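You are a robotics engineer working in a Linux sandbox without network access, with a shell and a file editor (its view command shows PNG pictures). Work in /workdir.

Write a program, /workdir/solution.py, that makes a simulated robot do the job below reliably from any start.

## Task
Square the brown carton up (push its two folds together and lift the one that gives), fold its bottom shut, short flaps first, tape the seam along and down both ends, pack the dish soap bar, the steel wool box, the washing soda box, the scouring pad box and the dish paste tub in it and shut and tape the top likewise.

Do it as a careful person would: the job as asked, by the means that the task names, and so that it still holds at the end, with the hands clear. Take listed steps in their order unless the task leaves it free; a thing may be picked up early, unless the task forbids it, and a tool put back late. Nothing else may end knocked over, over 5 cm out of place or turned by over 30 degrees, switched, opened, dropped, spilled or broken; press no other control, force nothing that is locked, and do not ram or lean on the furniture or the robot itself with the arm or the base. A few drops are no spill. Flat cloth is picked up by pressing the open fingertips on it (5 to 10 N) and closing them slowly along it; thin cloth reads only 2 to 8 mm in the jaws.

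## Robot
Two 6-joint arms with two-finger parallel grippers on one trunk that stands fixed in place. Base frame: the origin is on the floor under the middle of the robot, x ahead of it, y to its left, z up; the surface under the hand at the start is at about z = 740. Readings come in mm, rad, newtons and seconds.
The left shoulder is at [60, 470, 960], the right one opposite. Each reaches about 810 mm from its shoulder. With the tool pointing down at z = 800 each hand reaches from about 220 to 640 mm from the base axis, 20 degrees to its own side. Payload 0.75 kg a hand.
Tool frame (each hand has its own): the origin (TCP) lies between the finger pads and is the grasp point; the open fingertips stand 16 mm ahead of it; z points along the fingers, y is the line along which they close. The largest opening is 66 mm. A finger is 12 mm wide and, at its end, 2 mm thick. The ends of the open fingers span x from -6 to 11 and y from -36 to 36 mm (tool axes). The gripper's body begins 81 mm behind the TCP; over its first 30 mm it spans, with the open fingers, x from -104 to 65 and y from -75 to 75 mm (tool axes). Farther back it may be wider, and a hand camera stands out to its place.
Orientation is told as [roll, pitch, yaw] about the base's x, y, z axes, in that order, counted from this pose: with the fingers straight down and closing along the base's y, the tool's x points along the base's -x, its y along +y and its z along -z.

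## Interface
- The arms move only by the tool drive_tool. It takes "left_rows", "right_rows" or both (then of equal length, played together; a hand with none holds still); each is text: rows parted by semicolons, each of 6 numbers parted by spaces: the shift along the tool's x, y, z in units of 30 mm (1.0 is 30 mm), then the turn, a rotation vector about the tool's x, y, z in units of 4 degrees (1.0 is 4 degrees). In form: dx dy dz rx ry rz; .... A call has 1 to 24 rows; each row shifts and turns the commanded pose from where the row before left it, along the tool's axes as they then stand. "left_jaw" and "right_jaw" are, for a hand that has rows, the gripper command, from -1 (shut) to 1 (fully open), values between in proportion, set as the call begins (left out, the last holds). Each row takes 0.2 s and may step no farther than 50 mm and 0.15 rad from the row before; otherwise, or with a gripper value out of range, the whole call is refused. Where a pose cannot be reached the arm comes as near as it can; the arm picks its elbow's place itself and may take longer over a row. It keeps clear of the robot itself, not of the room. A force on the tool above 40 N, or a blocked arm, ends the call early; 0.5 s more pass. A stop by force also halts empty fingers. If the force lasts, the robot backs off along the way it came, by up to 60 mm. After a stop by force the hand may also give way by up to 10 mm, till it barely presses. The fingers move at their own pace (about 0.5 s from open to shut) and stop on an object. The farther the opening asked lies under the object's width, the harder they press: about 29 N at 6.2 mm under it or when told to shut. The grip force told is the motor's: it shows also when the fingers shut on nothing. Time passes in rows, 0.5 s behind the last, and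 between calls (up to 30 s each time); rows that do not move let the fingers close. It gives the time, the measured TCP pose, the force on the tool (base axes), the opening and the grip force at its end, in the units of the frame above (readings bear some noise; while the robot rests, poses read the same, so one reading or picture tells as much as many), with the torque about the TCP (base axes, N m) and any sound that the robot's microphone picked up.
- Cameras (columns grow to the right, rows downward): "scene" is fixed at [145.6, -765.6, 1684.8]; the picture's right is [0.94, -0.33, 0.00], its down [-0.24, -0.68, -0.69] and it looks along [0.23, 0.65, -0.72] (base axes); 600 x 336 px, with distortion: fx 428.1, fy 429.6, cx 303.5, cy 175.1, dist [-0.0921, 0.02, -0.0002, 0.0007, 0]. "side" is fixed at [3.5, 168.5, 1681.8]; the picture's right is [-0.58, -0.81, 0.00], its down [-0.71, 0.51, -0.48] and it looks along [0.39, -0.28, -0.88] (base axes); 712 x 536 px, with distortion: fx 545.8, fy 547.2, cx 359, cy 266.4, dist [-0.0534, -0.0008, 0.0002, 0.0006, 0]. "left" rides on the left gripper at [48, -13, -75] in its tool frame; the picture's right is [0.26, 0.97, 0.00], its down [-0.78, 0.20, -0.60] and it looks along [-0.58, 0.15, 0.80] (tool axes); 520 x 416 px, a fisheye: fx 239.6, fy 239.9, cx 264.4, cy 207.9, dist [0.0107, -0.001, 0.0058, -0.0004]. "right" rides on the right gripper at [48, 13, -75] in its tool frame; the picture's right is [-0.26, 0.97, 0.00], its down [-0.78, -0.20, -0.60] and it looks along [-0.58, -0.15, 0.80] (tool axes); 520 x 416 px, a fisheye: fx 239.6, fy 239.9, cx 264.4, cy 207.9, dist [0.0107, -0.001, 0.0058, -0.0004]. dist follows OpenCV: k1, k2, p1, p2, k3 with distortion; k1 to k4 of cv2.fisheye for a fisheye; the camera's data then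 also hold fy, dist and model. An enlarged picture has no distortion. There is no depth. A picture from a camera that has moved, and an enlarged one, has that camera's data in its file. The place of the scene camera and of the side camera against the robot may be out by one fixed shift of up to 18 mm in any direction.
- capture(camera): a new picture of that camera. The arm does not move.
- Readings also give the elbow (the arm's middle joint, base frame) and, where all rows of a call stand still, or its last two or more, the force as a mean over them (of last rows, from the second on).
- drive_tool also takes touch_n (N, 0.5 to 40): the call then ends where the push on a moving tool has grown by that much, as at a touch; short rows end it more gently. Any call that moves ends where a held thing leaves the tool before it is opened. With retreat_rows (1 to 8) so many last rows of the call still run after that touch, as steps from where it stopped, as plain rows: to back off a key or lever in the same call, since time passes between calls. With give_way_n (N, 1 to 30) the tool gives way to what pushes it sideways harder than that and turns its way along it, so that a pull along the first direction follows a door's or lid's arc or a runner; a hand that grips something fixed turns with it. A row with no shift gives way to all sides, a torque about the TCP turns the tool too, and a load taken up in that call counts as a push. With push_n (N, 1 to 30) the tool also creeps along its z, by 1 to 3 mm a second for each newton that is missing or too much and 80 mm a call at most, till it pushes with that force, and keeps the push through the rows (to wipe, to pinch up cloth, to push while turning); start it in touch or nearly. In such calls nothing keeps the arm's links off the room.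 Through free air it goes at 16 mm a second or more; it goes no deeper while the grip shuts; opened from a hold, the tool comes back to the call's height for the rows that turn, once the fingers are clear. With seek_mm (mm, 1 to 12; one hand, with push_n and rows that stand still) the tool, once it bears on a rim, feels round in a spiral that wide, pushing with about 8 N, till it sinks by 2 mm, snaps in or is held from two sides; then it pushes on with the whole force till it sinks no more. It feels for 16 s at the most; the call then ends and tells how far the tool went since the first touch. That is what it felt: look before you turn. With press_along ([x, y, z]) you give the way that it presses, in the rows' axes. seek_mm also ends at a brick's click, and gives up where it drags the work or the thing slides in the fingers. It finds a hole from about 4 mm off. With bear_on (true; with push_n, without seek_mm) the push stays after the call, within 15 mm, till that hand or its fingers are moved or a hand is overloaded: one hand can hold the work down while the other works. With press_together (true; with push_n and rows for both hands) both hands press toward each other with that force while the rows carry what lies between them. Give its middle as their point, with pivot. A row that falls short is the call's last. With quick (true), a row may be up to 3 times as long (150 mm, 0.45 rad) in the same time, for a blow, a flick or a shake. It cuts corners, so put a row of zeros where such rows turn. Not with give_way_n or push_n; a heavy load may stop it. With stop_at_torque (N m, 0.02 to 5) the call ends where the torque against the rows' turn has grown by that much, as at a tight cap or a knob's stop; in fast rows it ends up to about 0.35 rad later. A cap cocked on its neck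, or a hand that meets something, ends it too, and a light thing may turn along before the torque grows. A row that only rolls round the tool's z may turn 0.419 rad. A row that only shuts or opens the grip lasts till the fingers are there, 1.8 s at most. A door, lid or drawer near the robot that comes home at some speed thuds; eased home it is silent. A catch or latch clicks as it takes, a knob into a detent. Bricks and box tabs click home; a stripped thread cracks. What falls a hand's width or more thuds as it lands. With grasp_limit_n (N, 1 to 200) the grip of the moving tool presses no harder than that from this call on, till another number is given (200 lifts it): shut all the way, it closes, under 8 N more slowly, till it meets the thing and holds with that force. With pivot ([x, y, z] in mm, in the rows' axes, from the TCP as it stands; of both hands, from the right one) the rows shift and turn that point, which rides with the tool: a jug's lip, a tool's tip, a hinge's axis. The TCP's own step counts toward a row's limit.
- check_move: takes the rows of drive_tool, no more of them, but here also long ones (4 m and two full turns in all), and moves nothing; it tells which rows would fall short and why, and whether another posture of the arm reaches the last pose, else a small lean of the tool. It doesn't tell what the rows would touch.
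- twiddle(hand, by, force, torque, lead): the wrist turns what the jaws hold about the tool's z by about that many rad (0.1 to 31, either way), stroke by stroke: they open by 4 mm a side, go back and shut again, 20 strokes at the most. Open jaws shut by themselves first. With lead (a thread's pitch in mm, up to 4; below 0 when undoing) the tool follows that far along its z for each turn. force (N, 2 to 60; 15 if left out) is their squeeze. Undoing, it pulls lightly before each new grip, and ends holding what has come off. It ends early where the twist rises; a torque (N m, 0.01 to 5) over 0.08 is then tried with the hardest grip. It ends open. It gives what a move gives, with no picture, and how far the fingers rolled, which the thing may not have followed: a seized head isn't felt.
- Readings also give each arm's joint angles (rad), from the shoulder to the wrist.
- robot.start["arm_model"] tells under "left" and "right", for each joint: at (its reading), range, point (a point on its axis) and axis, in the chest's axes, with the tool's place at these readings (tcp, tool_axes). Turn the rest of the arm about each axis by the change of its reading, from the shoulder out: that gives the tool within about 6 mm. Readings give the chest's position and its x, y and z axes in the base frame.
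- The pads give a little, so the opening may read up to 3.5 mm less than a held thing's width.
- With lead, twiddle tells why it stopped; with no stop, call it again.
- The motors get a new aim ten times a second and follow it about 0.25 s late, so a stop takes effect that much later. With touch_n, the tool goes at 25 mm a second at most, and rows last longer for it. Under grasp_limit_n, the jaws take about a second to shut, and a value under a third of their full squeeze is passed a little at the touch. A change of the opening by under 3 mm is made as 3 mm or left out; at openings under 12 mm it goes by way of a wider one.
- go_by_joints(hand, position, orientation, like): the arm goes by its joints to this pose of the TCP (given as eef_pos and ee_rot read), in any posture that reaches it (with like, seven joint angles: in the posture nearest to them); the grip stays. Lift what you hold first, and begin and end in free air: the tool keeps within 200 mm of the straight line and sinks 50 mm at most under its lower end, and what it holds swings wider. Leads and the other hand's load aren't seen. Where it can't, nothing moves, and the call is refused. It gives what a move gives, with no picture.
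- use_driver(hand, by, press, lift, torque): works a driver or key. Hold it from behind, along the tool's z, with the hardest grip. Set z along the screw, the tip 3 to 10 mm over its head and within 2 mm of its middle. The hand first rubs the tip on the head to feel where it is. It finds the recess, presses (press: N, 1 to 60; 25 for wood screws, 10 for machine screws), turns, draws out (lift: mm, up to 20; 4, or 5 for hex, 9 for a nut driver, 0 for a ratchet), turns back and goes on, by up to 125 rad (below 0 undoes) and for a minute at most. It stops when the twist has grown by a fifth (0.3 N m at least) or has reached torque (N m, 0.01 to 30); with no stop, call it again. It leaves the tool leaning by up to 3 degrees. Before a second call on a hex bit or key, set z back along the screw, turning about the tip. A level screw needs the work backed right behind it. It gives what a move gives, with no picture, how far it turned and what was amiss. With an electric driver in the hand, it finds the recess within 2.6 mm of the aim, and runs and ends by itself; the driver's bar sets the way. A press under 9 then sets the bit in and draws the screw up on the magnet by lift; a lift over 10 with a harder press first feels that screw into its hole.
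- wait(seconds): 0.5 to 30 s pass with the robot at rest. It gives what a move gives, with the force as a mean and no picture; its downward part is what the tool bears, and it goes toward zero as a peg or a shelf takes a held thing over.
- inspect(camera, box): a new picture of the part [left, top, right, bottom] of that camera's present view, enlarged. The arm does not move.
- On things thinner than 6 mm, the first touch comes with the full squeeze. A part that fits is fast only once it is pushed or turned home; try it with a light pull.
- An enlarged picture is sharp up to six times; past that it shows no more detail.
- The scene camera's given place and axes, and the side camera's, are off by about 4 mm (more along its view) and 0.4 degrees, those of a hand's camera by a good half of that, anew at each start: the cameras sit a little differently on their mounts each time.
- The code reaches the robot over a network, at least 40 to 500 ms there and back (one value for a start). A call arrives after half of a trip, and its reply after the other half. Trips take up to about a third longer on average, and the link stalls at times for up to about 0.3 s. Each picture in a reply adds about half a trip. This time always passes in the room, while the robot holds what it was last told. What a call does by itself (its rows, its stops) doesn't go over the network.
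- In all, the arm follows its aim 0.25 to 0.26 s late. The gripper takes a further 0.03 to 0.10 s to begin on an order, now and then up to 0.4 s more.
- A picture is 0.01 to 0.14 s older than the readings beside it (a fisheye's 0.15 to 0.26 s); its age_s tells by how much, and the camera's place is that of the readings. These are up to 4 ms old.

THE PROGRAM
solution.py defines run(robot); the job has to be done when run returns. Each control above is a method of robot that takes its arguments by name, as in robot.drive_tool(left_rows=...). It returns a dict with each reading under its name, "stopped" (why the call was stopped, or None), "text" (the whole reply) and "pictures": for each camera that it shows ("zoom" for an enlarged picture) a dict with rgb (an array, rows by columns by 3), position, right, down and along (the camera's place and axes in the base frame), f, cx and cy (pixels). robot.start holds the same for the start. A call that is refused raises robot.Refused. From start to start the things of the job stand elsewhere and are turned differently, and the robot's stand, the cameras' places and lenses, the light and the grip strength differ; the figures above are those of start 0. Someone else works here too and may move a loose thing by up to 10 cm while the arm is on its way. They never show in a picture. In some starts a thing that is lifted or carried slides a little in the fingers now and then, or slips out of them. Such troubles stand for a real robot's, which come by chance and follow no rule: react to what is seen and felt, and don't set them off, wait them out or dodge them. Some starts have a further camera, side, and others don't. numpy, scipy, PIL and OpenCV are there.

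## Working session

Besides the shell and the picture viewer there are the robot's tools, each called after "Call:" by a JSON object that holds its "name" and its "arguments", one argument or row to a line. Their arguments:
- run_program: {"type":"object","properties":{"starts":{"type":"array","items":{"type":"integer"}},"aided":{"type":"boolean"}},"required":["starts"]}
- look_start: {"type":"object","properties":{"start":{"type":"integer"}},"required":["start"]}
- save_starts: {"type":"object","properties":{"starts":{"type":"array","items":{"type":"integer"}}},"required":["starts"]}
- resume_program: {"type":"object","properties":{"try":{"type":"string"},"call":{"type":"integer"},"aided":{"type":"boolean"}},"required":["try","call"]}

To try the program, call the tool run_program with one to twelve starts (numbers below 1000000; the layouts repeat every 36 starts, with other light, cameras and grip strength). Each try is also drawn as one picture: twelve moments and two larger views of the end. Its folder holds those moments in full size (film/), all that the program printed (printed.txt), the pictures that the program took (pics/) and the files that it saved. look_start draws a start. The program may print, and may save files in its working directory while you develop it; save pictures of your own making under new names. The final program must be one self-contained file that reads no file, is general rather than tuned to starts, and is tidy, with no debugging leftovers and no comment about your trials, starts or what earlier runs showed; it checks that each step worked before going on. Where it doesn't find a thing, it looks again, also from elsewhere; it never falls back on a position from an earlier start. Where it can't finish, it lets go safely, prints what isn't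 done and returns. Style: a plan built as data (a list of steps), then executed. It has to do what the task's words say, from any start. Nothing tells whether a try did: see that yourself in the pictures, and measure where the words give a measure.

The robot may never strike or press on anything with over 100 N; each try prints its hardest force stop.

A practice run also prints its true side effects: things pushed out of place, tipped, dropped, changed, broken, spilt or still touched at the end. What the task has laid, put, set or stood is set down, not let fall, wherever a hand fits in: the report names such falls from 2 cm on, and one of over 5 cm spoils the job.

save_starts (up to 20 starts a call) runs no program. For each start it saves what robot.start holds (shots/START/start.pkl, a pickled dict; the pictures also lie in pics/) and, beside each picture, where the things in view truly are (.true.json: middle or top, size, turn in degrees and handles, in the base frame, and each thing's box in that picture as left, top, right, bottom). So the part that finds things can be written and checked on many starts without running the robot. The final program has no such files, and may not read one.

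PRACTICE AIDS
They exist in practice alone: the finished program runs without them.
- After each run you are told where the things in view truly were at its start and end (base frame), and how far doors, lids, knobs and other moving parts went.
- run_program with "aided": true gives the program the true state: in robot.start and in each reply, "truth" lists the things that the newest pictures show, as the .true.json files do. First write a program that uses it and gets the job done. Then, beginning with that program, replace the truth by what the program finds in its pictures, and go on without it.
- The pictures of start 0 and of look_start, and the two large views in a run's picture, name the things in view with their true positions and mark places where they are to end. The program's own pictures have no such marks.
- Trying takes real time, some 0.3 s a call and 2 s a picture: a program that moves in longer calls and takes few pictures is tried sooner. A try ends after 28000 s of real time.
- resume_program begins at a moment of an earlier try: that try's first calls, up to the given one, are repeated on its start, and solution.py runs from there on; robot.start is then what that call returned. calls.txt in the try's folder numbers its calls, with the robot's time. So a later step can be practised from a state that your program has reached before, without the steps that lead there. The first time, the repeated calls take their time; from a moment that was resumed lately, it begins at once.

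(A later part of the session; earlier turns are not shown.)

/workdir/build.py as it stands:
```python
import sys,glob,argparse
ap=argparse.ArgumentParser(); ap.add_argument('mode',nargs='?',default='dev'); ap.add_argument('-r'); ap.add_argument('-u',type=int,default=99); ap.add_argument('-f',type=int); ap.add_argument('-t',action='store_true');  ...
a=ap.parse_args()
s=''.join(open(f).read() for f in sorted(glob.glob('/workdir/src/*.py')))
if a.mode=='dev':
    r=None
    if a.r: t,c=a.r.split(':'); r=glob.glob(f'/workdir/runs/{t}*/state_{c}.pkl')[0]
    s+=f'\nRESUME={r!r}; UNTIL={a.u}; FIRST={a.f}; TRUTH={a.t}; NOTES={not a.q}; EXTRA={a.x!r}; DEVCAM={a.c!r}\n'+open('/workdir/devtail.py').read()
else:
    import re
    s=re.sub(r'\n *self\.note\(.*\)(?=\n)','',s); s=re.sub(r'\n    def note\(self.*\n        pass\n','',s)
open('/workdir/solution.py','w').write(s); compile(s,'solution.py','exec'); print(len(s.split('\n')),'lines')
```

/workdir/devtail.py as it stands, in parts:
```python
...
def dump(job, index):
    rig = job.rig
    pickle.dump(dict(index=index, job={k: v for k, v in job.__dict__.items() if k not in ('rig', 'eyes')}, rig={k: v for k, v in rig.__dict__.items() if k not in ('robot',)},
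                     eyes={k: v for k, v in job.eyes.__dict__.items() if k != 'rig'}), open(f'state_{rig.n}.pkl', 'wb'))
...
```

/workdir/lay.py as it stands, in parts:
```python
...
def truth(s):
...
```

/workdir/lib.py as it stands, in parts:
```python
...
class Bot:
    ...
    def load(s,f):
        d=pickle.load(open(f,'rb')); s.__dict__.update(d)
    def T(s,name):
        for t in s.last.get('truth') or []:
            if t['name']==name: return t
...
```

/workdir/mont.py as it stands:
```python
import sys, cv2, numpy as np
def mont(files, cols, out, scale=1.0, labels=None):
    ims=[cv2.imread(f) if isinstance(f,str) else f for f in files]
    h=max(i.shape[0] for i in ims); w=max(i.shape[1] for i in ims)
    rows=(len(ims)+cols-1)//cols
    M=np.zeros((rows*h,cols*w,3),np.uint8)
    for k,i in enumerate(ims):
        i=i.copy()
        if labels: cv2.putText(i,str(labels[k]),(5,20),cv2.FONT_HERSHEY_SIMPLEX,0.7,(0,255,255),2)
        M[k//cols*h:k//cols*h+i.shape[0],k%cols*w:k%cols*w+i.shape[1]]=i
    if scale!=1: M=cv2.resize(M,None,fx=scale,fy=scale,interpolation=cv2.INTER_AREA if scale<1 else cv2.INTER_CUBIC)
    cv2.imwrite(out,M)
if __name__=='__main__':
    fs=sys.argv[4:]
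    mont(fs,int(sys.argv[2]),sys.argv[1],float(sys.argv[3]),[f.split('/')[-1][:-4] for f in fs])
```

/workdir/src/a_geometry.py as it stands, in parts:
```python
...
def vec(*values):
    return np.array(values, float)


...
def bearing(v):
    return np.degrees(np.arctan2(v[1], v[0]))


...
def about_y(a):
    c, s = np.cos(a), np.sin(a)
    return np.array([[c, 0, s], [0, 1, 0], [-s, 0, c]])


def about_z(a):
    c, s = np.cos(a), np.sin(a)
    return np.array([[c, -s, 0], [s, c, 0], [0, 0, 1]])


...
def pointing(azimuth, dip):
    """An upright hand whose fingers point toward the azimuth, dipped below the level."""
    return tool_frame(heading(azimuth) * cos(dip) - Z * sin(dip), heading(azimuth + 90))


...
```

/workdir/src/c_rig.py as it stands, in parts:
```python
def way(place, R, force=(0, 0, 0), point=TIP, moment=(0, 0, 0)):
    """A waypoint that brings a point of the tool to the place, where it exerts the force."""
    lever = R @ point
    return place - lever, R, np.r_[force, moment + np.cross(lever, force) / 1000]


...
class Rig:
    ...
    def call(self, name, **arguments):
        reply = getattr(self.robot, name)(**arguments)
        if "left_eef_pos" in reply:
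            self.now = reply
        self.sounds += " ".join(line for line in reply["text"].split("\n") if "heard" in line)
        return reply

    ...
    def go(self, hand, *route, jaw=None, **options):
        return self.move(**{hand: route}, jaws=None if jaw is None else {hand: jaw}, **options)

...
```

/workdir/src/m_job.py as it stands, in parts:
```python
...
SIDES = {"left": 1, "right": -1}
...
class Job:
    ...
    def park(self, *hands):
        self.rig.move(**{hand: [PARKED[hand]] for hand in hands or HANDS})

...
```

```bash
cd /workdir && cat ba.py ba2.py | cut -c1-220; python3 - <<'E'
import pickle,numpy as np
np.set_printoptions(precision=2,suppress=True,linewidth=170)
for s in range(0,36,2):
    st=pickle.load(open(f'shots/{s}/start.pkl','rb')); c=st['pictures']['scene']
    print(s,np.round(c['position']),np.array(c['along']),c['f'],c['rgb'].shape, list(st['pictures']), np.round(st['left_eef_pos']),np.round(st['right_eef_pos']),np.round(st['chest position']))
print({k:(v if k!='rgb' else v.dtype) for k,v in st['pictures']['left'].items()})
E
python3 mont.py v/m.png 4 0.75 $(for s in 0 3 5 7 9 12 15 18 21 24 27 30; do echo shots/$s/pics/000_scene.png; done)
```

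```text
from lib import *
import json,glob,sys
from scipy.optimize import least_squares
from scipy.ndimage import map_coordinates
def truth(s):
    T={}
    for f in glob.glob(f'shots/{s}/pics/*.true.json'):
        for t in json.load(open(f))['things']: T[t['name']]=t
    return T
def segs_for(T,pos):
    S=[]
    for k,t in T.items():
        if k.split()[-1] in('bar','box'):
            R=Rz(t['yaw']); c=A(*t['centre']); h=A(*t['size'])/2; v=R.T@(pos-c)
            vis=lambda ax,sg: sg*v[ax]>h[ax]+3
            for ax in range(3):
                a,b_=[i for i in range(3) if i!=ax]
                for sa in(-1,1):
                    for sb in(-1,1):
                        if vis(a,sa)!=vis(b_,sb):
                            p=np.zeros(3); p[a]=sa*h[a]; p[b_]=sb*h[b_]; e=np.zeros(3); e[ax]=h[ax]
                            S.append((c+R@(p-e*.85),c+R@(p+e*.85)))
    c=A(441,0,0)
    for sx in(-1,1):
        S.append((c+A(sx*120.5,-160,750.5),c+A(sx*120.5,20,753.5)))
        S.append((c+A(sx*120.5,40,742),c+A(sx*120.5,160,742)))
        S.append((c+A(sx*58,-167,750),c+A(sx*115,-167,750)))
    S.append((c+A(-45,-171,750),c+A(45,-171,750)))
    S.append((c+A(-45,171,745),c+A(45,171,745)))
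    return S
def samples(S,step=8):
    P=[];D=[]
    for a,b in S:
        n=max(2,int(np.linalg.norm(b-a)/step))
        for t in np.linspace(0,1,n): P.append(a+(b-a)*t); D.append(unit(b-a))
    return np.array(P),np.array(D)
def moved(c,x,p):
    R=rv(x[:3]); return dict(c,position=p+R@(c['position']-p)+x[3:],right=R@c['right'],down=R@c['down'],along=R@c['along'])
def fitview(c,h,T,x0=None):
    p=np.array(c['last'][h+'_eef_pos']); P,D=samples(segs_for(T,c['position']))
    rgb=cv2.GaussianBlur(c['rgb'].astype(np.float32),(0,0),0.8); L=np.log(rgb+12)
    F=np.stack([L[...,0]-L[...,1],L[...,2]-L[...,1],L[...,1]*0.35],-1)
    dark=cv2.dilate((rgb.max(2)<62).astype(np.uint8),np.ones((7,7)))
    dark=cv2.morphologyEx(dark,cv2.MORPH_OPEN,np.ones((15,15)))
    G=np.sqrt((cv2.Sobel(F,-1,1,0)**2+cv2.Sobel(F,-1,0,1)**2).sum(2))/8; G=np.minimum(G,0.06)*(1-dark)
    Gb=cv2.GaussianBlur(G,(0,0),2.)
    if x0 is None:
        best=[]
        g=np.radians(np.arange(-7,7.1,1.0))
        for a in g:
            for b in g:
                for e in g[::2]:
                    x=A(a,b,e,0,0,0); uv=project(moved(c,x,p),P[::2])
                    best.append((map_coordinates(Gb,uv.T[::-1],order=0).sum(),tuple(x)))
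        x=np.array(max(best)[1])
    else: x=x0.copy()
    for rg in(7,5,4,3,2):
        cc=moved(c,x,p); uv=project(cc,P); t=project(cc,P+D)-uv; t/=np.linalg.norm(t,axis=1)[:,None]; n=t[:,::-1]*[1,-1]
        o=np.arange(-rg-1,rg+1.1,0.5); X=(uv[:,None]+n[:,None]*o[None,:,None]).astype(np.float32)
        pr=cv2.remap(F,X[...,0],X[...,1],cv2.INTER_LINEAR,borderValue=np.nan); dk=cv2.remap(dark,X[...,0],X[...,1],0,borderValue=1).max(1)
        g=np.nan_to_num(np.linalg.norm(pr[:,4:]-pr[:,:-4],axis=2))*np.exp(-(o[2:-2]/rg)**2/2); k=g.argmax(1)
        w=np.where(g>0.7*g.max(1)[:,None],g,0)*(abs(np.arange(g.shape[1])-k[:,None])<4); off=(w*o[2:-2]).sum(1)/(w.sum(1)+1e-9)
        ok=(g.max(1)>0.05)&(dk==0)
        if ok.sum()<25: return None
        tg=(uv+n*off[:,None])[ok]
        f=lambda x: np.r_[((project(moved(c,x,p),P[ok])-tg)*n[ok]).sum(1),x[3:]/15]
        r=least_squares(f,x,loss='cauchy',f_scale=0.7,x_scale=[.01]*3+[5]*3); x=r.x
    cov=np.linalg.inv(r.jac.T@r.jac)
    return x,ok.sum(),np.median(abs(r.fun)),np.sqrt(np.diag(cov)),(P[ok],tg,n[ok])
if __name__=='__main__':
  for run,s in(('runs/009_start20',20),('runs/009_start17',17)):
    T=truth(s); out=[]
    for h in('right','left'):
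        for f in sorted(glob.glob(f'{run}/*_{h}.pkl')):
            c=loadpic(f); r=fitview(c,h,T)
            if r is None: continue
            x,n,e,sd,obs=r; R=rpy(c['last'][h+'_ee_rot']); q=np.array(c['last'][h+'_joint angles'])[[0,1,3,4,5,6]]
            out.append((h,f,x,n,e,sd,obs,q))
            if n>60 and e<0.5: print(s,h[0],f[-13:-9],n,f'{e:.2f}','rot',np.degrees(x[:3]),'tool',np.degrees(R.T@x[:3]),'dp',x[3:],'sd',sd[3:].max().round(1),'q',q)
    pickle.dump(out,open(f'ba{s}.pkl','wb'))
from ba import *
for s in(20,17):
    st=pickle.load(open(f'shots/{s}/start.pkl','rb')); out=pickle.load(open(f'ba{s}.pkl','rb'))
    for h in('right','left'):
        K=Kin(st,h); V=[(loadpic(o[1]),o[6],o[7],o[2],o[5]) for o in out if o[0]==h and o[3]>85 and 0.1<o[4]<0.35 and abs(o[2][3:]).max()<20]
        def cam(c,q,x):
            p0,Ra,J,P=K.fk(q,True); r=np.hypot(*(p0-P[1])[:2])/500; r2=np.hypot(*(p0-P[2])[:2])/400
            dq=x[:6]+A(0,x[12]*r,x[13]*r2,0,0,0)
            p1,R1=K.fk(q+dq); D=R1@rv(x[6:9])@Ra.T
            pr=np.array(c['last'][h+'_eef_pos'])
            return dict(c,position=pr+(p1-p0)+R1@x[9:12]+D@(c['position']-pr),right=D@c['right'],down=D@c['down'],along=D@c['along']),np.r_[logR(D),p1-p0+R1@x[9:12]]
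        for name,pri in(('joints',A(*[.05]*6,*[1e-5]*3,*[1e-3]*3,1e-5,1e-5)),('+mount',A(*[.05]*6,*[.02]*3,*[5]*3,1e-5,1e-5)),('+flex',A(*[.05]*6,*[.02]*3,*[5]*3,.02,.02))):
            def f(z):
                x=z*pri
                return np.concatenate([((project(cam(c,q,x)[0],P)-tg)*n).sum(1) for c,(P,tg,n),q,_,_ in V]+[z*3])
            r=least_squares(f,np.zeros(14),loss='soft_l1',f_scale=0.7); x=r.x*pri
            E=np.array([xx-cam(c,q,x)[1] for c,_,q,xx,sd in V if sd[3:].max()<2])
            print(s,h,name,len(V),f'med {np.median(abs(r.fun)):.2f}','dq',np.degrees(x[:6]),'mount',np.degrees(x[6:9]),x[9:12],'flex',np.degrees(x[12:]),'| res rot',np.degrees(np.sqrt((E[:,:3]**2).mean(0))).round(2).toli
0 [ 146. -766. 1685.] [ 0.23  0.65 -0.72] 428.1 (336, 600, 3) ['scene', 'right', 'left', 'side'] [ 324.  143. 1046.] [ 304. -739. 1015.] [  0.   0. 960.]
2 [ 255.  675. 1438.] [ 0.21 -0.73 -0.65] 360.1 (336, 600, 3) ['scene', 'right', 'left', 'side'] [ 326.  138. 1042.] [ 322. -149. 1025.] [  0.  -0. 960.]
4 [  81.  245. 1595.] [ 0.33 -0.47 -0.82] 334.6 (336, 600, 3) ['scene', 'right', 'left', 'side'] [ 353.   32. 1030.] [ 362. -429. 1010.] [  0.   0. 960.]
6 [ 224.  636. 1408.] [ 0.23 -0.75 -0.62] 390.5 (336, 600, 3) ['scene', 'right', 'left', 'side'] [340. 100. 998.] [ 367. -202. 1030.] [ -0.  -0. 960.]
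8 [ 173. -828. 1627.] [ 0.24  0.73 -0.64] 428.1 (336, 600, 3) ['scene', 'right', 'left', 'side'] [ 332.  123. 1042.] [ 330. -711.  978.] [  0.   0. 960.]
10 [ 136. -668. 1704.] [ 0.27  0.61 -0.75] 428.1 (336, 600, 3) ['scene', 'right', 'left', 'side'] [324. 142. 992.] [ 349. -690. 1010.] [ -0.   0. 960.]
12 [ 424.  607. 1388.] [ 0.03 -0.76 -0.65] 344.3 (336, 600, 3) ['scene', 'right', 'left', 'side'] [333. 121. 992.] [ 319. -726. 1060.] [  0.   0. 960.]
14 [  31. 1013. 1560.] [ 0.29 -0.78 -0.55] 428.1 (336, 600, 3) ['scene', 'right', 'left', 'side'] [ 318.  156. 1052.] [ 339. -100. 1029.] [  0.  -0. 960.]
16 [ 151.  877. 1549.] [ 0.21 -0.78 -0.58] 428.1 (336, 600, 3) ['scene', 'right', 'left', 'side'] [ 336.  112. 1021.] [ 311. -732. 1008.] [ -0.  -0. 960.]
18 [-327.  469. 1702.] [ 0.57 -0.49 -0.66] 428.1 (336, 600, 3) ['scene', 'right', 'left', 'side'] [ 371.  193. 1023.] [ 322. -723. 1064.] [ -0.   0. 960.]
20 [ 256.  715. 1771.] [ 0.17 -0.66 -0.73] 428.1 (336, 600, 3) ['scene', 'right', 'left', 'side'] [401. 118. 969.] [ 431. -304.  969.] [ -0.   0. 960.]
22 [ 241.  495. 1506.] [ 0.24 -0.65 -0.73] 327.3 (336, 600, 3) ['scene', 'right', 'left', 'side'] [ 339.  101. 1040.] [ 296. -744.  959.] [  0.  -0. 960.]
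24 [ 220. -604. 1484.] [ 0.17  0.7  -0.7 ] 428.1 (336, 600, 3) ['scene', 'right', 'left', 'side'] [ 384.  241. 1024.] [ 284.  -58. 1068.] [  0.  -0. 960.]
26 [ 365.  643. 1406.] [ 0.06 -0.78 -0.62] 373.1 (336, 600, 3) ['scene', 'right', 'left', 'side'] [ 274.   94. 1061.] [ 314. -162. 1055.] [ -0.   0. 960.]
28 [ 139.  714. 1762.] [ 0.24 -0.65 -0.72] 428.1 (336, 600, 3) ['scene', 'right', 'left', 'side'] [ 336.  112. 1032.] [ 340. -244. 1006.] [  0.   0. 960.]
30 [-144. -870. 2177.] [ 0.34  0.52 -0.78] 428.1 (336, 600, 3) ['scene', 'right', 'left', 'side'] [ 327.  135. 1001.] [ 359. -214. 1053.] [ -0.  -0. 960.]
32 [ 406.  639. 1430.] [ 0.07 -0.76 -0.65] 394.6 (336, 600, 3) ['scene', 'right', 'left', 'side'] [ 335.  116. 1031.] [ 362. -208.  998.] [ -0.   0. 960.]
34 [ 354.  632. 1533.] [ 0.11 -0.67 -0.74] 340.5 (336, 600, 3) ['scene', 'right', 'left', 'side'] [ 358.  216. 1064.] [ 335. -116.  998.] [ -0.   0. 960.]
{'position': array([ 310. ,  203.2, 1139.6]), 'right': array([-0.26,  0.97,  0.01]), 'down': array([0.78, 0.2 , 0.59]), 'along': array([ 0.57,  0.16, -0.81]), 'f': 239.6, 'cx': 264.4, 'cy': 207.9, 'fy': 239.9, 'dist': array([ 0.01, -0.  ,  0.01, -0.  ]), 'model': 'fisheye', 'age_s': 0.229, 'rgb': dtype('uint8')}
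```

Call:
{"name": "save_starts", "arguments": {
  "starts": [41,56,87,128,240,351,462,573]
}}

```text
shots/41: start.pkl, pics/000_scene.true.json, pics/000_right.true.json, pics/000_left.true.json, pics/000_side.true.json
shots/56: start.pkl, pics/000_scene.true.json, pics/000_right.true.json, pics/000_left.true.json, pics/000_side.true.json
shots/87: start.pkl, pics/000_scene.true.json, pics/000_right.true.json, pics/000_left.true.json, pics/000_side.true.json
shots/128: start.pkl, pics/000_scene.true.json, pics/000_right.true.json, pics/000_left.true.json, pics/000_side.true.json
shots/240: start.pkl, pics/000_scene.true.json, pics/000_right.true.json, pics/000_left.true.json, pics/000_side.true.json
shots/351: start.pkl, pics/000_scene.true.json, pics/000_right.true.json, pics/000_left.true.json, pics/000_side.true.json
shots/462: start.pkl, pics/000_scene.true.json, pics/000_right.true.json, pics/000_left.true.json, pics/000_side.true.json
shots/573: start.pkl, pics/000_scene.true.json, pics/000_right.true.json, pics/000_left.true.json, pics/000_side.true.json
```

View /workdir/v/m.png

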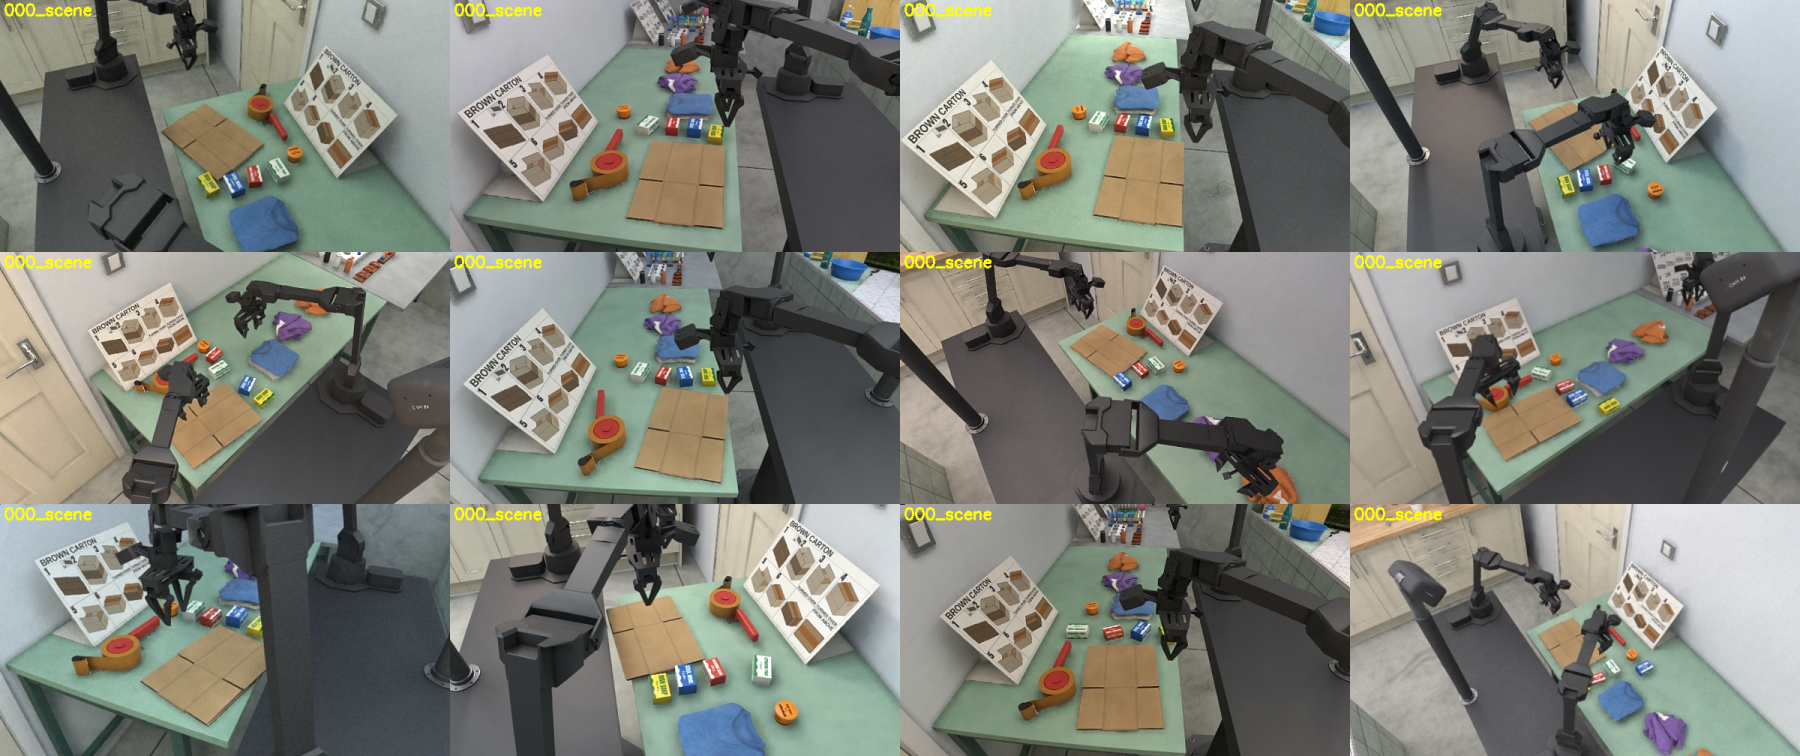

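```bash
cd /workdir && python3 mont.py v/m2.png 4 0.75 $(for s in 5 41 20 56 128 15 87 240 351 462 573 33; do echo shots/$s/pics/000_scene.png; done); python3 - <<'E'
import pickle,numpy as np
from lay import *
for s in (5,41,20,56,128,15,87,24,240,27,351,30,462,33,573):
    st=pickle.load(open(f'shots/{s}/start.pkl','rb')); c=st['pictures']['scene']; T=truth(s)
    print(s,s%36,np.round(c['position']),np.array(c['along']),c['f'],np.round(st['chest position']),T['brown carton']['centre'],T['brown carton']['yaw'],T.get('dish soap bar',{}).get('centre'),T.get('dish soap bar',{}).get('size'))
E
```

```text
5 5 [ 414.  581. 1395.] [ 0.1 -0.8 -0.6] 372.5 [ -0.  -0. 960.] [447.0, 58.0, 742.0] -92.0 [378.0, -247.0, 755.0] [80.0, 50.0, 30.0]
41 5 [ 314.  614. 1396.] [ 0.2 -0.8 -0.6] 378.1 [ -0.   0. 960.] [447.0, 58.0, 742.0] -92.0 [378.0, -247.0, 755.0] [80.0, 50.0, 30.0]
20 20 [ 256.  715. 1771.] [ 0.2 -0.7 -0.7] 428.1 [ -0.   0. 960.] [441.0, 70.0, 742.0] -90.0 [344.0, -255.0, 755.0] [80.0, 50.0, 30.0]
56 20 [ 398.  516. 1495.] [ 0.1 -0.7 -0.7] 355.7 [ -0.   0. 960.] [441.0, 70.0, 742.0] -90.0 [344.0, -255.0, 755.0] [80.0, 50.0, 30.0]
128 20 [ 205.  887. 1548.] [ 0.2 -0.8 -0.6] 428.1 [ -0.   0. 960.] [441.0, 70.0, 742.0] -90.0 [344.0, -255.0, 755.0] [80.0, 50.0, 30.0]
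15 15 [  18. -690. 1658.] [ 0.4  0.5 -0.8] 329.3 [ -0.  -0. 960.] [np.float64(447.66592757767773), np.float64(179.89233797083736), 742] -77.9052429229879 [302.0, -247.0, 755.0] [80.0, 50.0, 30.0]
87 15 [ 124.  917. 1564.] [ 0.3 -0.8 -0.6] 428.1 [  0.   0. 960.] [448.0, 180.0, 742.0] -78.0 [302.0, -247.0, 755.0] [80.0, 50.0, 30.0]
24 24 [ 220. -604. 1484.] [ 0.2  0.7 -0.7] 428.1 [  0.  -0. 960.] [308.0, 212.0, 742.0] -85.0 [297.0, -90.0, 755.0] [80.0, 50.0, 30.0]
240 24 [ 250.  574. 1559.] [ 0.2 -0.6 -0.8] 320.3 [  0.   0. 960.] [308.0, 212.0, 742.0] -85.0 [297.0, -90.0, 755.0] [80.0, 50.0, 30.0]
27 27 [ 395.  532. 1369.] [ 0.1 -0.8 -0.6] 331.6 [  0.  -0. 960.] [460.0, 78.0, 742.0] -84.0 [315.0, -224.0, 755.0] [80.0, 50.0, 30.0]
351 27 [   60. -1043.  1880.] [ 0.2  0.6 -0.8] 411.1 [  0.  -0. 960.] [460.0, 78.0, 742.0] -84.0 [315.0, -224.0, 755.0] [80.0, 50.0, 30.0]
30 30 [-144. -870. 2177.] [ 0.3  0.5 -0.8] 428.1 [ -0.  -0. 960.] [391.0, 120.0, 742.0] -90.0 [294.0, -205.0, 755.0] [80.0, 50.0, 30.0]
462 30 [ 176.  956. 1527.] [ 0.2 -0.8 -0.6] 428.1 [  0.  -0. 960.] [391.0, 120.0, 742.0] -90.0 [294.0, -205.0, 755.0] [80.0, 50.0, 30.0]
33 33 [ 272. -796. 1666.] [ 0.1  0.7 -0.7] 428.1 [ -0.   0. 960.] [421.0, 199.0, 742.0] -97.0 [324.0, -163.0, 755.0] [80.0, 50.0, 30.0]
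573 33 [-105. -792. 1968.] [ 0.4  0.5 -0.8] 428.1 [ -0.   0. 960.] [np.float64(421.84639145269324), np.float64(198.98272948471916), 742] -96.91122711902469 [324.0, -163.0, 755.0] [80.0, 50.0, 30.0]
```

```bash
cd /workdir
cat > x.py <<'E'
def looking(target, azimuth, dip, distance, roll=0, hand='left'):
    R = pointing(azimuth, dip) @ about_z(np.radians(roll)) @ about_y(np.radians(12))
    eye = target - distance * pointing(azimuth, dip)[:, 2]
    return way(eye, R, point=vec(48, -13 * SIDES[hand], -75))
V=[]; TR={}
def snap(h,tag):
    r=rig.call('capture',camera=h); V.append(dict(tag=tag,hand=h,pic=r['pictures'][h],now={k:v for k,v in rig.now.items() if k.startswith(h)},way=rig.arms[h].way.copy()))
    for t in r.get('truth') or []: TR[t['name']]=t
job.park()
T=vec(420,40,745)
for h,sd in SIDES.items():
    rad=bearing(T-rig.arms[h].shoulder)
    for az,dip,d,roll in ((0,68,380,0),(38*sd,58,360,0),(0,48,330,0),(-38*sd,58,360,0),(-10*sd,62,340,75),(0,55,240,0),(0,62,340,-75)):
        rig.go(h,looking(T,rad+az,dip,d,roll,h),jaw=66,hold=2); snap(h,'carton')
    G=vec(660,20,770); rad=bearing(G-rig.arms[h].shoulder)
    for az,dip,d in ((0,50,330),(20*sd*-1,42,230)):
        rig.go(h,looking(G,rad+az,dip,d,0,h),hold=2); snap(h,'gun')
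    if h=='right':
        for P,az,dip,d in ((vec(500,-220,760),30,68,380),(vec(400,-220,760),20,72,230),(vec(620,-220,760),30,58,230),(vec(500,-220,760),75,50,260)):
            rig.go(h,looking(P,az,dip,d,0,h),hold=2); snap(h,'items')
    job.park(h)
pickle.dump(dict(views=V,truth=TR,start={k:v for k,v in rig.robot.start.items() if k!='pictures'}),open('views.pkl','wb'))
E
python3 build.py -t -x /workdir/x.py
```

```text
779 lines
```

Call:
{"name": "run_program", "arguments": {
  "starts": [20,41,24,87],
  "aided": true
}}

```text
start 20: the program ran to its end; ended at 70 s after 47 calls; force stops 0; side effects: none; picture: runs/062_start20/film.png
truly, at the start (base frame, mm): brown carton middle [441.0, 70.0, 742.0], turned -90.0 degrees; dish soap bar middle [344.0, -255.0, 755.0], turned -88.0 degrees; brown carton inside top [396.0, 70.0, 813.0], turned -90.0 degrees; steel wool box middle [425.0, -255.0, 760.0], turned -92.0 degrees; washing soda box middle [506.0, -255.0, 758.0], turned -89.0 degrees; scouring pad box middle [587.0, -255.0, 759.0], turned -91.0 degrees; dish paste tub middle [650.0, -343.0, 759.0], turned -104.0 degrees; brown carton left wall middle [441.0, 100.0, 748.0], turned to 2.0 degrees (shut 90.0, open 0.0); brown carton left bottom flap middle [359.0, 100.0, 748.0], turned to 0.0 degrees (shut 90.0, open 0.0); folded blue t-shirt middle [461.0, -424.0, 770.0], turned -89.0 degrees; brown carton front bottom flap middle [355.0, 70.0, 742.0], turned to 0.0 degrees (shut 90.0, open 0.0); folded cream t-shirt middle [467.0, -419.0, 750.0], turned -91.0 degrees; brown carton left top flap middle [523.0, 100.0, 748.0], turned to 0.0 degrees (shut 90.0, open 0.0); brown carton front top flap middle [527.0, 70.0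, 742.0], turned to 0.0 degrees (shut 90.0, open 0.0); brown carton back wall middle [441.0, -70.0, 751.0], turned to 178.0 degrees (shut 90.0, open 0.0); brown carton back bottom flap middle [355.0, -70.0, 751.0], turned to 0.0 degrees (shut 90.0, open 0.0)
truly, at the end (base frame, mm): brown carton middle [441.0, 70.0, 742.0], turned -90.0 degrees; dish soap bar middle [344.0, -255.0, 755.0], turned -88.0 degrees; brown carton inside top [396.0, 70.0, 813.0], turned -90.0 degrees; steel wool box middle [425.0, -255.0, 760.0], turned -92.0 degrees; washing soda box middle [506.0, -255.0, 758.0], turned -89.0 degrees; scouring pad box middle [587.0, -255.0, 759.0], turned -91.0 degrees; dish paste tub middle [650.0, -343.0, 759.0], turned -104.0 degrees; folded blue t-shirt middle [461.0, -424.0, 770.0], turned -89.0 degrees; folded cream t-shirt middle [467.0, -419.0, 750.0], turned -91.0 degrees; brown carton left bottom flap middle [359.0, 100.0, 748.0], turned to 0.0 degrees (shut 90.0, open 0.0); brown carton right bottom flap middle [359.0, -100.0, 744.0], turned to -0.0 degrees (shut 90.0, open 0.0); brown carton back bottom flap middle [355.0, -70.0, 751.0], turned to 0.0 degrees (shut 90.0, open 0.0); brown carton left wall middle [441.0, 100.0, 748.0], turned to 2.0 degrees (shut 90.0, open 0.0); brown carton front bottom flap middle [355.0, 70.0, 742.0], turned to 0.0 degrees (shut 90.0, open 0.0); brown carton right wall middle [441.0, -100.0, 744.0], turned to 2.0 degrees (shut 90.0, open 0.0); brown carton back wall middle [441.0, -70.0, 751.0], turned to 178.0 degrees (shut 90.0, open 0.0)
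truly, parts that move: brown carton left wall turns from 90 (shut) to 0 (open) degrees: 2 at the start, 2 to 2 on the way, 2 at the end; brown carton left bottom flap turns from 90 (shut) to 0 (open) degrees: 0 at the start, 0 to 0 on the way, 0 at the end; brown carton front bottom flap turns from 90 (shut) to 0 (open) degrees: 0 at the start, 0 to 0 on the way, 0 at the end; brown carton left top flap turns from 90 (shut) to 0 (open) degrees: 0 at the start, 0 to 0 on the way, 0 at the end; brown carton front top flap turns from 90 (shut) to 0 (open) degrees: 0 at the start, 0 to 0 on the way, 0 at the end; brown carton back wall turns from 90 (shut) to 0 (open) degrees: 178 at the start, 178 to 178 on the way, 178 at the end; brown carton back bottom flap turns from 90 (shut) to 0 (open) degrees: 0 at the start, 0 to 0 on the way, 0 at the end; brown carton right bottom flap turns from 90 (shut) to 0 (open) degrees: -0 at the start, -0 to -0 on the way, -0 at the end
  IKWARN #37 right near 556 far 599 room 0.15 q4 1.00 dq 0.16 [0.54, 1.07, 0.49, 0.33, 1.03, -0.58]

start 41: the program ran to its end; ended at 83 s after 47 calls; force stops 0; side effects: none; picture: runs/062_start41/film.png
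truly, at the start (base frame, mm): brown carton middle [447.0, 58.0, 742.0], turned -92.0 degrees; dish soap bar middle [378.0, -247.0, 755.0], turned -82.0 degrees; brown carton inside top [402.0, 59.0, 813.0], turned -92.0 degrees; steel wool box middle [464.0, -244.0, 760.0], turned -96.0 degrees; washing soda box middle [544.0, -248.0, 758.0], turned -97.0 degrees; scouring pad box middle [633.0, -245.0, 759.0], turned -101.0 degrees; dish paste tub middle [723.0, -293.0, 759.0], turned -69.0 degrees; brown carton left bottom flap middle [365.0, 90.0, 748.0], turned to 0.0 degrees (shut 90.0, open 0.0); brown carton front bottom flap middle [360.0, 60.0, 742.0], turned to 0.0 degrees (shut 90.0, open 0.0); brown carton left wall middle [447.0, 88.0, 748.0], turned to 2.0 degrees (shut 90.0, open 0.0); folded blue t-shirt middle [511.0, -424.0, 770.0], turned -89.0 degrees; folded cream t-shirt middle [517.0, -419.0, 750.0], turned -91.0 degrees; brown carton back bottom flap middle [356.0, -79.0, 751.0], turned to 0.0 degrees (shut 90.0, open 0.0); brown carton right wall middle [441.0, -112.0, 744.0], turned to 2.0 degrees (shut 90.0, open 0.0); brown carton back wall middle [442.0, -82.0, 751.0], turned to 178.0 degrees (shut 90.0, open 0.0); brown carton right top flap middle [524.0, -114.0, 744.0], turned to -0.0 degrees (shut 90.0, open 0.0)
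truly, at the end (base frame, mm): brown carton middle [447.0, 58.0, 742.0], turned -92.0 degrees; dish soap bar middle [378.0, -247.0, 755.0], turned -82.0 degrees; brown carton inside top [402.0, 59.0, 813.0], turned -92.0 degrees; steel wool box middle [464.0, -244.0, 760.0], turned -96.0 degrees; washing soda box middle [544.0, -248.0, 758.0], turned -97.0 degrees; scouring pad box middle [633.0, -245.0, 759.0], turned -101.0 degrees; dish paste tub middle [723.0, -293.0, 759.0], turned -69.0 degrees; folded blue t-shirt middle [511.0, -424.0, 770.0], turned -89.0 degrees; folded cream t-shirt middle [517.0, -419.0, 750.0], turned -91.0 degrees; brown carton right bottom flap middle [359.0, -110.0, 744.0], turned to -0.0 degrees (shut 90.0, open 0.0); brown carton left bottom flap middle [365.0, 90.0, 748.0], turned to 0.0 degrees (shut 90.0, open 0.0); brown carton back bottom flap middle [356.0, -79.0, 751.0], turned to 0.0 degrees (shut 90.0, open 0.0); brown carton right wall middle [441.0, -112.0, 744.0], turned to 2.0 degrees (shut 90.0, open 0.0); brown carton front bottom flap middle [360.0, 60.0, 742.0], turned to 0.0 degrees (shut 90.0, open 0.0); brown carton left wall middle [447.0, 88.0, 748.0], turned to 2.0 degrees (shut 90.0, open 0.0); brown carton back wall middle [442.0, -82.0, 751.0], turned to 178.0 degrees (shut 90.0, open 0.0)
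truly, parts that move: brown carton left bottom flap turns from 90 (shut) to 0 (open) degrees: 0 at the start, 0 to 0 on the way, 0 at the end; brown carton front bottom flap turns from 90 (shut) to 0 (open) degrees: 0 at the start, 0 to 0 on the way, 0 at the end; brown carton left wall turns from 90 (shut) to 0 (open) degrees: 2 at the start, 2 to 2 on the way, 2 at the end; brown carton back bottom flap turns from 90 (shut) to 0 (open) degrees: 0 at the start, 0 to 0 on the way, 0 at the end; brown carton right wall turns from 90 (shut) to 0 (open) degrees: 2 at the start, 2 to 2 on the way, 2 at the end; brown carton back wall turns from 90 (shut) to 0 (open) degrees: 178 at the start, 178 to 178 on the way, 178 at the end; brown carton right top flap turns from 90 (shut) to 0 (open) degrees: -0 at the start, -0 to -0 on the way, -0 at the end; brown carton right bottom flap turns from 90 (shut) to 0 (open) degrees: -0 at the start, -0 to -0 on the way, -0 at the end
  IKWARN #37 right near 556 far 599 room 0.15 q4 1.00 dq 0.16 [0.54, 1.07, 0.49, 0.33, 1.03, -0.58]

start 24: the program ran to its end; ended at 72 s after 47 calls; force stops 0; side effects: none; picture: runs/062_start24/film.png
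truly, at the start (base frame, mm): brown carton middle [308.0, 212.0, 742.0], turned -85.0 degrees; dish soap bar middle [297.0, -90.0, 755.0], turned -92.0 degrees; brown carton inside top [264.0, 208.0, 813.0], turned -85.0 degrees; steel wool box middle [373.0, -79.0, 760.0], turned -95.0 degrees; washing soda box middle [460.0, -71.0, 758.0], turned -87.0 degrees; scouring pad box middle [595.0, -99.0, 759.0], turned -114.0 degrees; dish paste tub middle [596.0, -249.0, 759.0], turned -94.0 degrees; brown carton left top flap middle [388.0, 250.0, 748.0], turned to 0.0 degrees (shut 90.0, open 0.0); brown carton front top flap middle [394.0, 220.0, 742.0], turned to 0.0 degrees (shut 90.0, open 0.0); brown carton left wall middle [306.0, 242.0, 748.0], turned to 2.0 degrees (shut 90.0, open 0.0); brown carton back top flap middle [407.0, 81.0, 751.0], turned to 0.0 degrees (shut 90.0, open 0.0); brown carton left bottom flap middle [223.0, 234.0, 748.0], turned to 0.0 degrees (shut 90.0, open 0.0); brown carton back wall middle [321.0, 73.0, 751.0], turned to 178.0 degrees (shut 90.0, open 0.0); brown carton front bottom flap middle [222.0, 204.0, 742.0], turned to 0.0 degrees (shut 90.0, open 0.0); red tape gun middle [600.0, 167.0, 769.0], turned 94.0 degrees; brown carton right bottom flap middle [242.0, 35.0, 744.0], turned to -0.0 degrees (shut 90.0, open 0.0)
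truly, at the end (base frame, mm): brown carton middle [308.0, 212.0, 742.0], turned -85.0 degrees; dish soap bar middle [297.0, -90.0, 755.0], turned -92.0 degrees; brown carton inside top [264.0, 208.0, 813.0], turned -85.0 degrees; steel wool box middle [373.0, -79.0, 760.0], turned -95.0 degrees; washing soda box middle [460.0, -71.0, 758.0], turned -87.0 degrees; scouring pad box middle [595.0, -99.0, 759.0], turned -114.0 degrees; dish paste tub middle [596.0, -249.0, 759.0], turned -94.0 degrees; folded blue t-shirt middle [411.0, -274.0, 770.0], turned -89.0 degrees; brown carton left wall middle [306.0, 242.0, 748.0], turned to 2.0 degrees (shut 90.0, open 0.0); folded cream t-shirt middle [417.0, -269.0, 750.0], turned -91.0 degrees; brown carton left bottom flap middle [223.0, 234.0, 748.0], turned to 0.0 degrees (shut 90.0, open 0.0); brown carton left top flap middle [388.0, 250.0, 748.0], turned to 0.0 degrees (shut 90.0, open 0.0); brown carton front bottom flap middle [222.0, 204.0, 742.0], turned to 0.0 degrees (shut 90.0, open 0.0); brown carton front top flap middle [394.0, 220.0, 742.0], turned to 0.0 degrees (shut 90.0, open 0.0); purple t-shirt middle [487.0, -505.0, 762.0], its own corners (two of the hem, then the upper outer ends) [[454.0, -525.0, 746.0], [435.0, -514.0, 742.0], [507.0, -558.0, 743.0], [416.0, -457.0, 741.0]], the middle of its top edge [530.0, -488.0, 744.0], 25% lying open; brown carton back wall middle [321.0, 73.0, 751.0], turned to 178.0 degrees (shut 90.0, open 0.0)
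truly, parts that move: brown carton left top flap turns from 90 (shut) to 0 (open) degrees: 0 at the start, 0 to 0 on the way, 0 at the end; brown carton front top flap turns from 90 (shut) to 0 (open) degrees: 0 at the start, 0 to 0 on the way, 0 at the end; brown carton left wall turns from 90 (shut) to 0 (open) degrees: 2 at the start, 2 to 2 on the way, 2 at the end; brown carton back top flap turns from 90 (shut) to 0 (open) degrees: 0 at the start, 0 to 0 on the way, 0 at the end; brown carton left bottom flap turns from 90 (shut) to 0 (open) degrees: 0 at the start, 0 to 0 on the way, 0 at the end; brown carton back wall turns from 90 (shut) to 0 (open) degrees: 178 at the start, 178 to 178 on the way, 178 at the end; brown carton front bottom flap turns from 90 (shut) to 0 (open) degrees: 0 at the start, 0 to 0 on the way, 0 at the end; brown carton right bottom flap turns from 90 (shut) to 0 (open) degrees: -0 at the start, -0 to -0 on the way, -0 at the end
  IKWARN #37 right near 556 far 599 room 0.15 q4 1.00 dq 0.15 [0.55, 1.07, 0.5, 0.33, 1.03, -0.58]

start 87: the program ran to its end; ended at 83 s after 47 calls; force stops 0; side effects: none; picture: runs/062_start87/film.png
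truly, at the start (base frame, mm): brown carton middle [448.0, 180.0, 742.0], turned -78.0 degrees; dish soap bar middle [302.0, -247.0, 755.0], turned -91.0 degrees; brown carton inside top [405.0, 171.0, 813.0], turned -78.0 degrees; steel wool box middle [395.0, -116.0, 760.0], turned -85.0 degrees; washing soda box middle [503.0, -111.0, 758.0], turned -88.0 degrees; scouring pad box middle [579.0, -131.0, 759.0], turned -95.0 degrees; dish paste tub middle [665.0, -203.0, 759.0], turned 176.0 degrees; brown carton left bottom flap middle [362.0, 193.0, 748.0], turned to 0.0 degrees (shut 90.0, open 0.0); brown carton front bottom flap middle [364.0, 162.0, 742.0], turned to 0.0 degrees (shut 90.0, open 0.0); brown carton back bottom flap middle [393.0, 25.0, 751.0], turned to 0.0 degrees (shut 90.0, open 0.0); purple t-shirt middle [537.0, -555.0, 762.0], its own corners (two of the hem, then the upper outer ends) [[504.0, -575.0, 746.0], [485.0, -564.0, 742.0], [557.0, -608.0, 743.0], [466.0, -507.0, 741.0]], the middle of its top edge [580.0, -538.0, 744.0], 25% lying open; brown carton left wall middle [442.0, 209.0, 748.0], turned to 2.0 degrees (shut 90.0, open 0.0); brown carton back wall middle [477.0, 43.0, 751.0], turned to 178.0 degrees (shut 90.0, open 0.0); brown carton right wall middle [483.0, 13.0, 744.0], turned to 2.0 degrees (shut 90.0, open 0.0); brown carton left top flap middle [523.0, 226.0, 748.0], turned to 0.0 degrees (shut 90.0, open 0.0); brown carton front top flap middle [533.0, 198.0, 742.0], turned to 0.0 degrees (shut 90.0, open 0.0)
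truly, at the end (base frame, mm): brown carton middle [448.0, 180.0, 742.0], turned -78.0 degrees; dish soap bar middle [302.0, -247.0, 755.0], turned -91.0 degrees; brown carton inside top [405.0, 171.0, 813.0], turned -78.0 degrees; steel wool box middle [395.0, -116.0, 760.0], turned -85.0 degrees; washing soda box middle [503.0, -111.0, 758.0], turned -88.0 degrees; scouring pad box middle [579.0, -131.0, 759.0], turned -95.0 degrees; dish paste tub middle [665.0, -203.0, 759.0], turned 176.0 degrees; folded blue t-shirt middle [461.0, -324.0, 770.0], turned -89.0 degrees; folded cream t-shirt middle [467.0, -319.0, 750.0], turned -91.0 degrees; brown carton left bottom flap middle [362.0, 193.0, 748.0], turned to 0.0 degrees (shut 90.0, open 0.0); brown carton left wall middle [442.0, 209.0, 748.0], turned to 2.0 degrees (shut 90.0, open 0.0); brown carton front bottom flap middle [364.0, 162.0, 742.0], turned to 0.0 degrees (shut 90.0, open 0.0); brown carton left top flap middle [523.0, 226.0, 748.0], turned to 0.0 degrees (shut 90.0, open 0.0); brown carton front top flap middle [533.0, 198.0, 742.0], turned to 0.0 degrees (shut 90.0, open 0.0); purple t-shirt middle [537.0, -555.0, 762.0], its own corners (two of the hem, then the upper outer ends) [[504.0, -575.0, 746.0], [485.0, -564.0, 742.0], [557.0, -608.0, 743.0], [466.0, -507.0, 741.0]], the middle of its top edge [580.0, -538.0, 744.0], 25% lying open; brown carton back bottom flap middle [393.0, 25.0, 751.0], turned to 0.0 degrees (shut 90.0, open 0.0)
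truly, parts that move: brown carton left bottom flap turns from 90 (shut) to 0 (open) degrees: 0 at the start, 0 to 0 on the way, 0 at the end; brown carton front bottom flap turns from 90 (shut) to 0 (open) degrees: 0 at the start, 0 to 0 on the way, 0 at the end; brown carton back bottom flap turns from 90 (shut) to 0 (open) degrees: 0 at the start, 0 to 0 on the way, 0 at the end; brown carton left wall turns from 90 (shut) to 0 (open) degrees: 2 at the start, 2 to 2 on the way, 2 at the end; brown carton back wall turns from 90 (shut) to 0 (open) degrees: 178 at the start, 178 to 178 on the way, 178 at the end; brown carton right wall turns from 90 (shut) to 0 (open) degrees: 2 at the start, 2 to 2 on the way, 2 at the end; brown carton left top flap turns from 90 (shut) to 0 (open) degrees: 0 at the start, 0 to 0 on the way, 0 at the end; brown carton front top flap turns from 90 (shut) to 0 (open) degrees: 0 at the start, 0 to 0 on the way, 0 at the end
  IKWARN #1 right near 198 far 439 room 0.72 q4 1.10 dq 0.13 [-0.66, -0.03, 1.72, 0.02, 1.47, -0.7]
  IKWARN #37 right near 555 far 599 room 0.15 q4 1.00 dq 0.15 [0.54, 1.07, 0.5, 0.33, 1.03, -0.58]
```

```bash
cd /workdir && cat > vw.py <<'E'
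import pickle,sys,cv2,numpy as np
def sheet(ims,cols,scale,out='/workdir/v/m.png'):
    ims=[cv2.resize(i,None,fx=scale,fy=scale,interpolation=cv2.INTER_AREA) for i in ims]
    while len(ims)%cols: ims.append(ims[0]*0)
    cv2.imwrite(out,np.vstack([np.hstack(ims[i:i+cols]) for i in range(0,len(ims),cols)]))
if __name__=='__main__':
    d=pickle.load(open(sys.argv[1],'rb')); sheet([v['pic']['rgb'][:,:,::-1].copy() for v in d['views']],6,0.62)
E
python3 vw.py runs/062_start87/views.pkl
```

```text
(no output)
```

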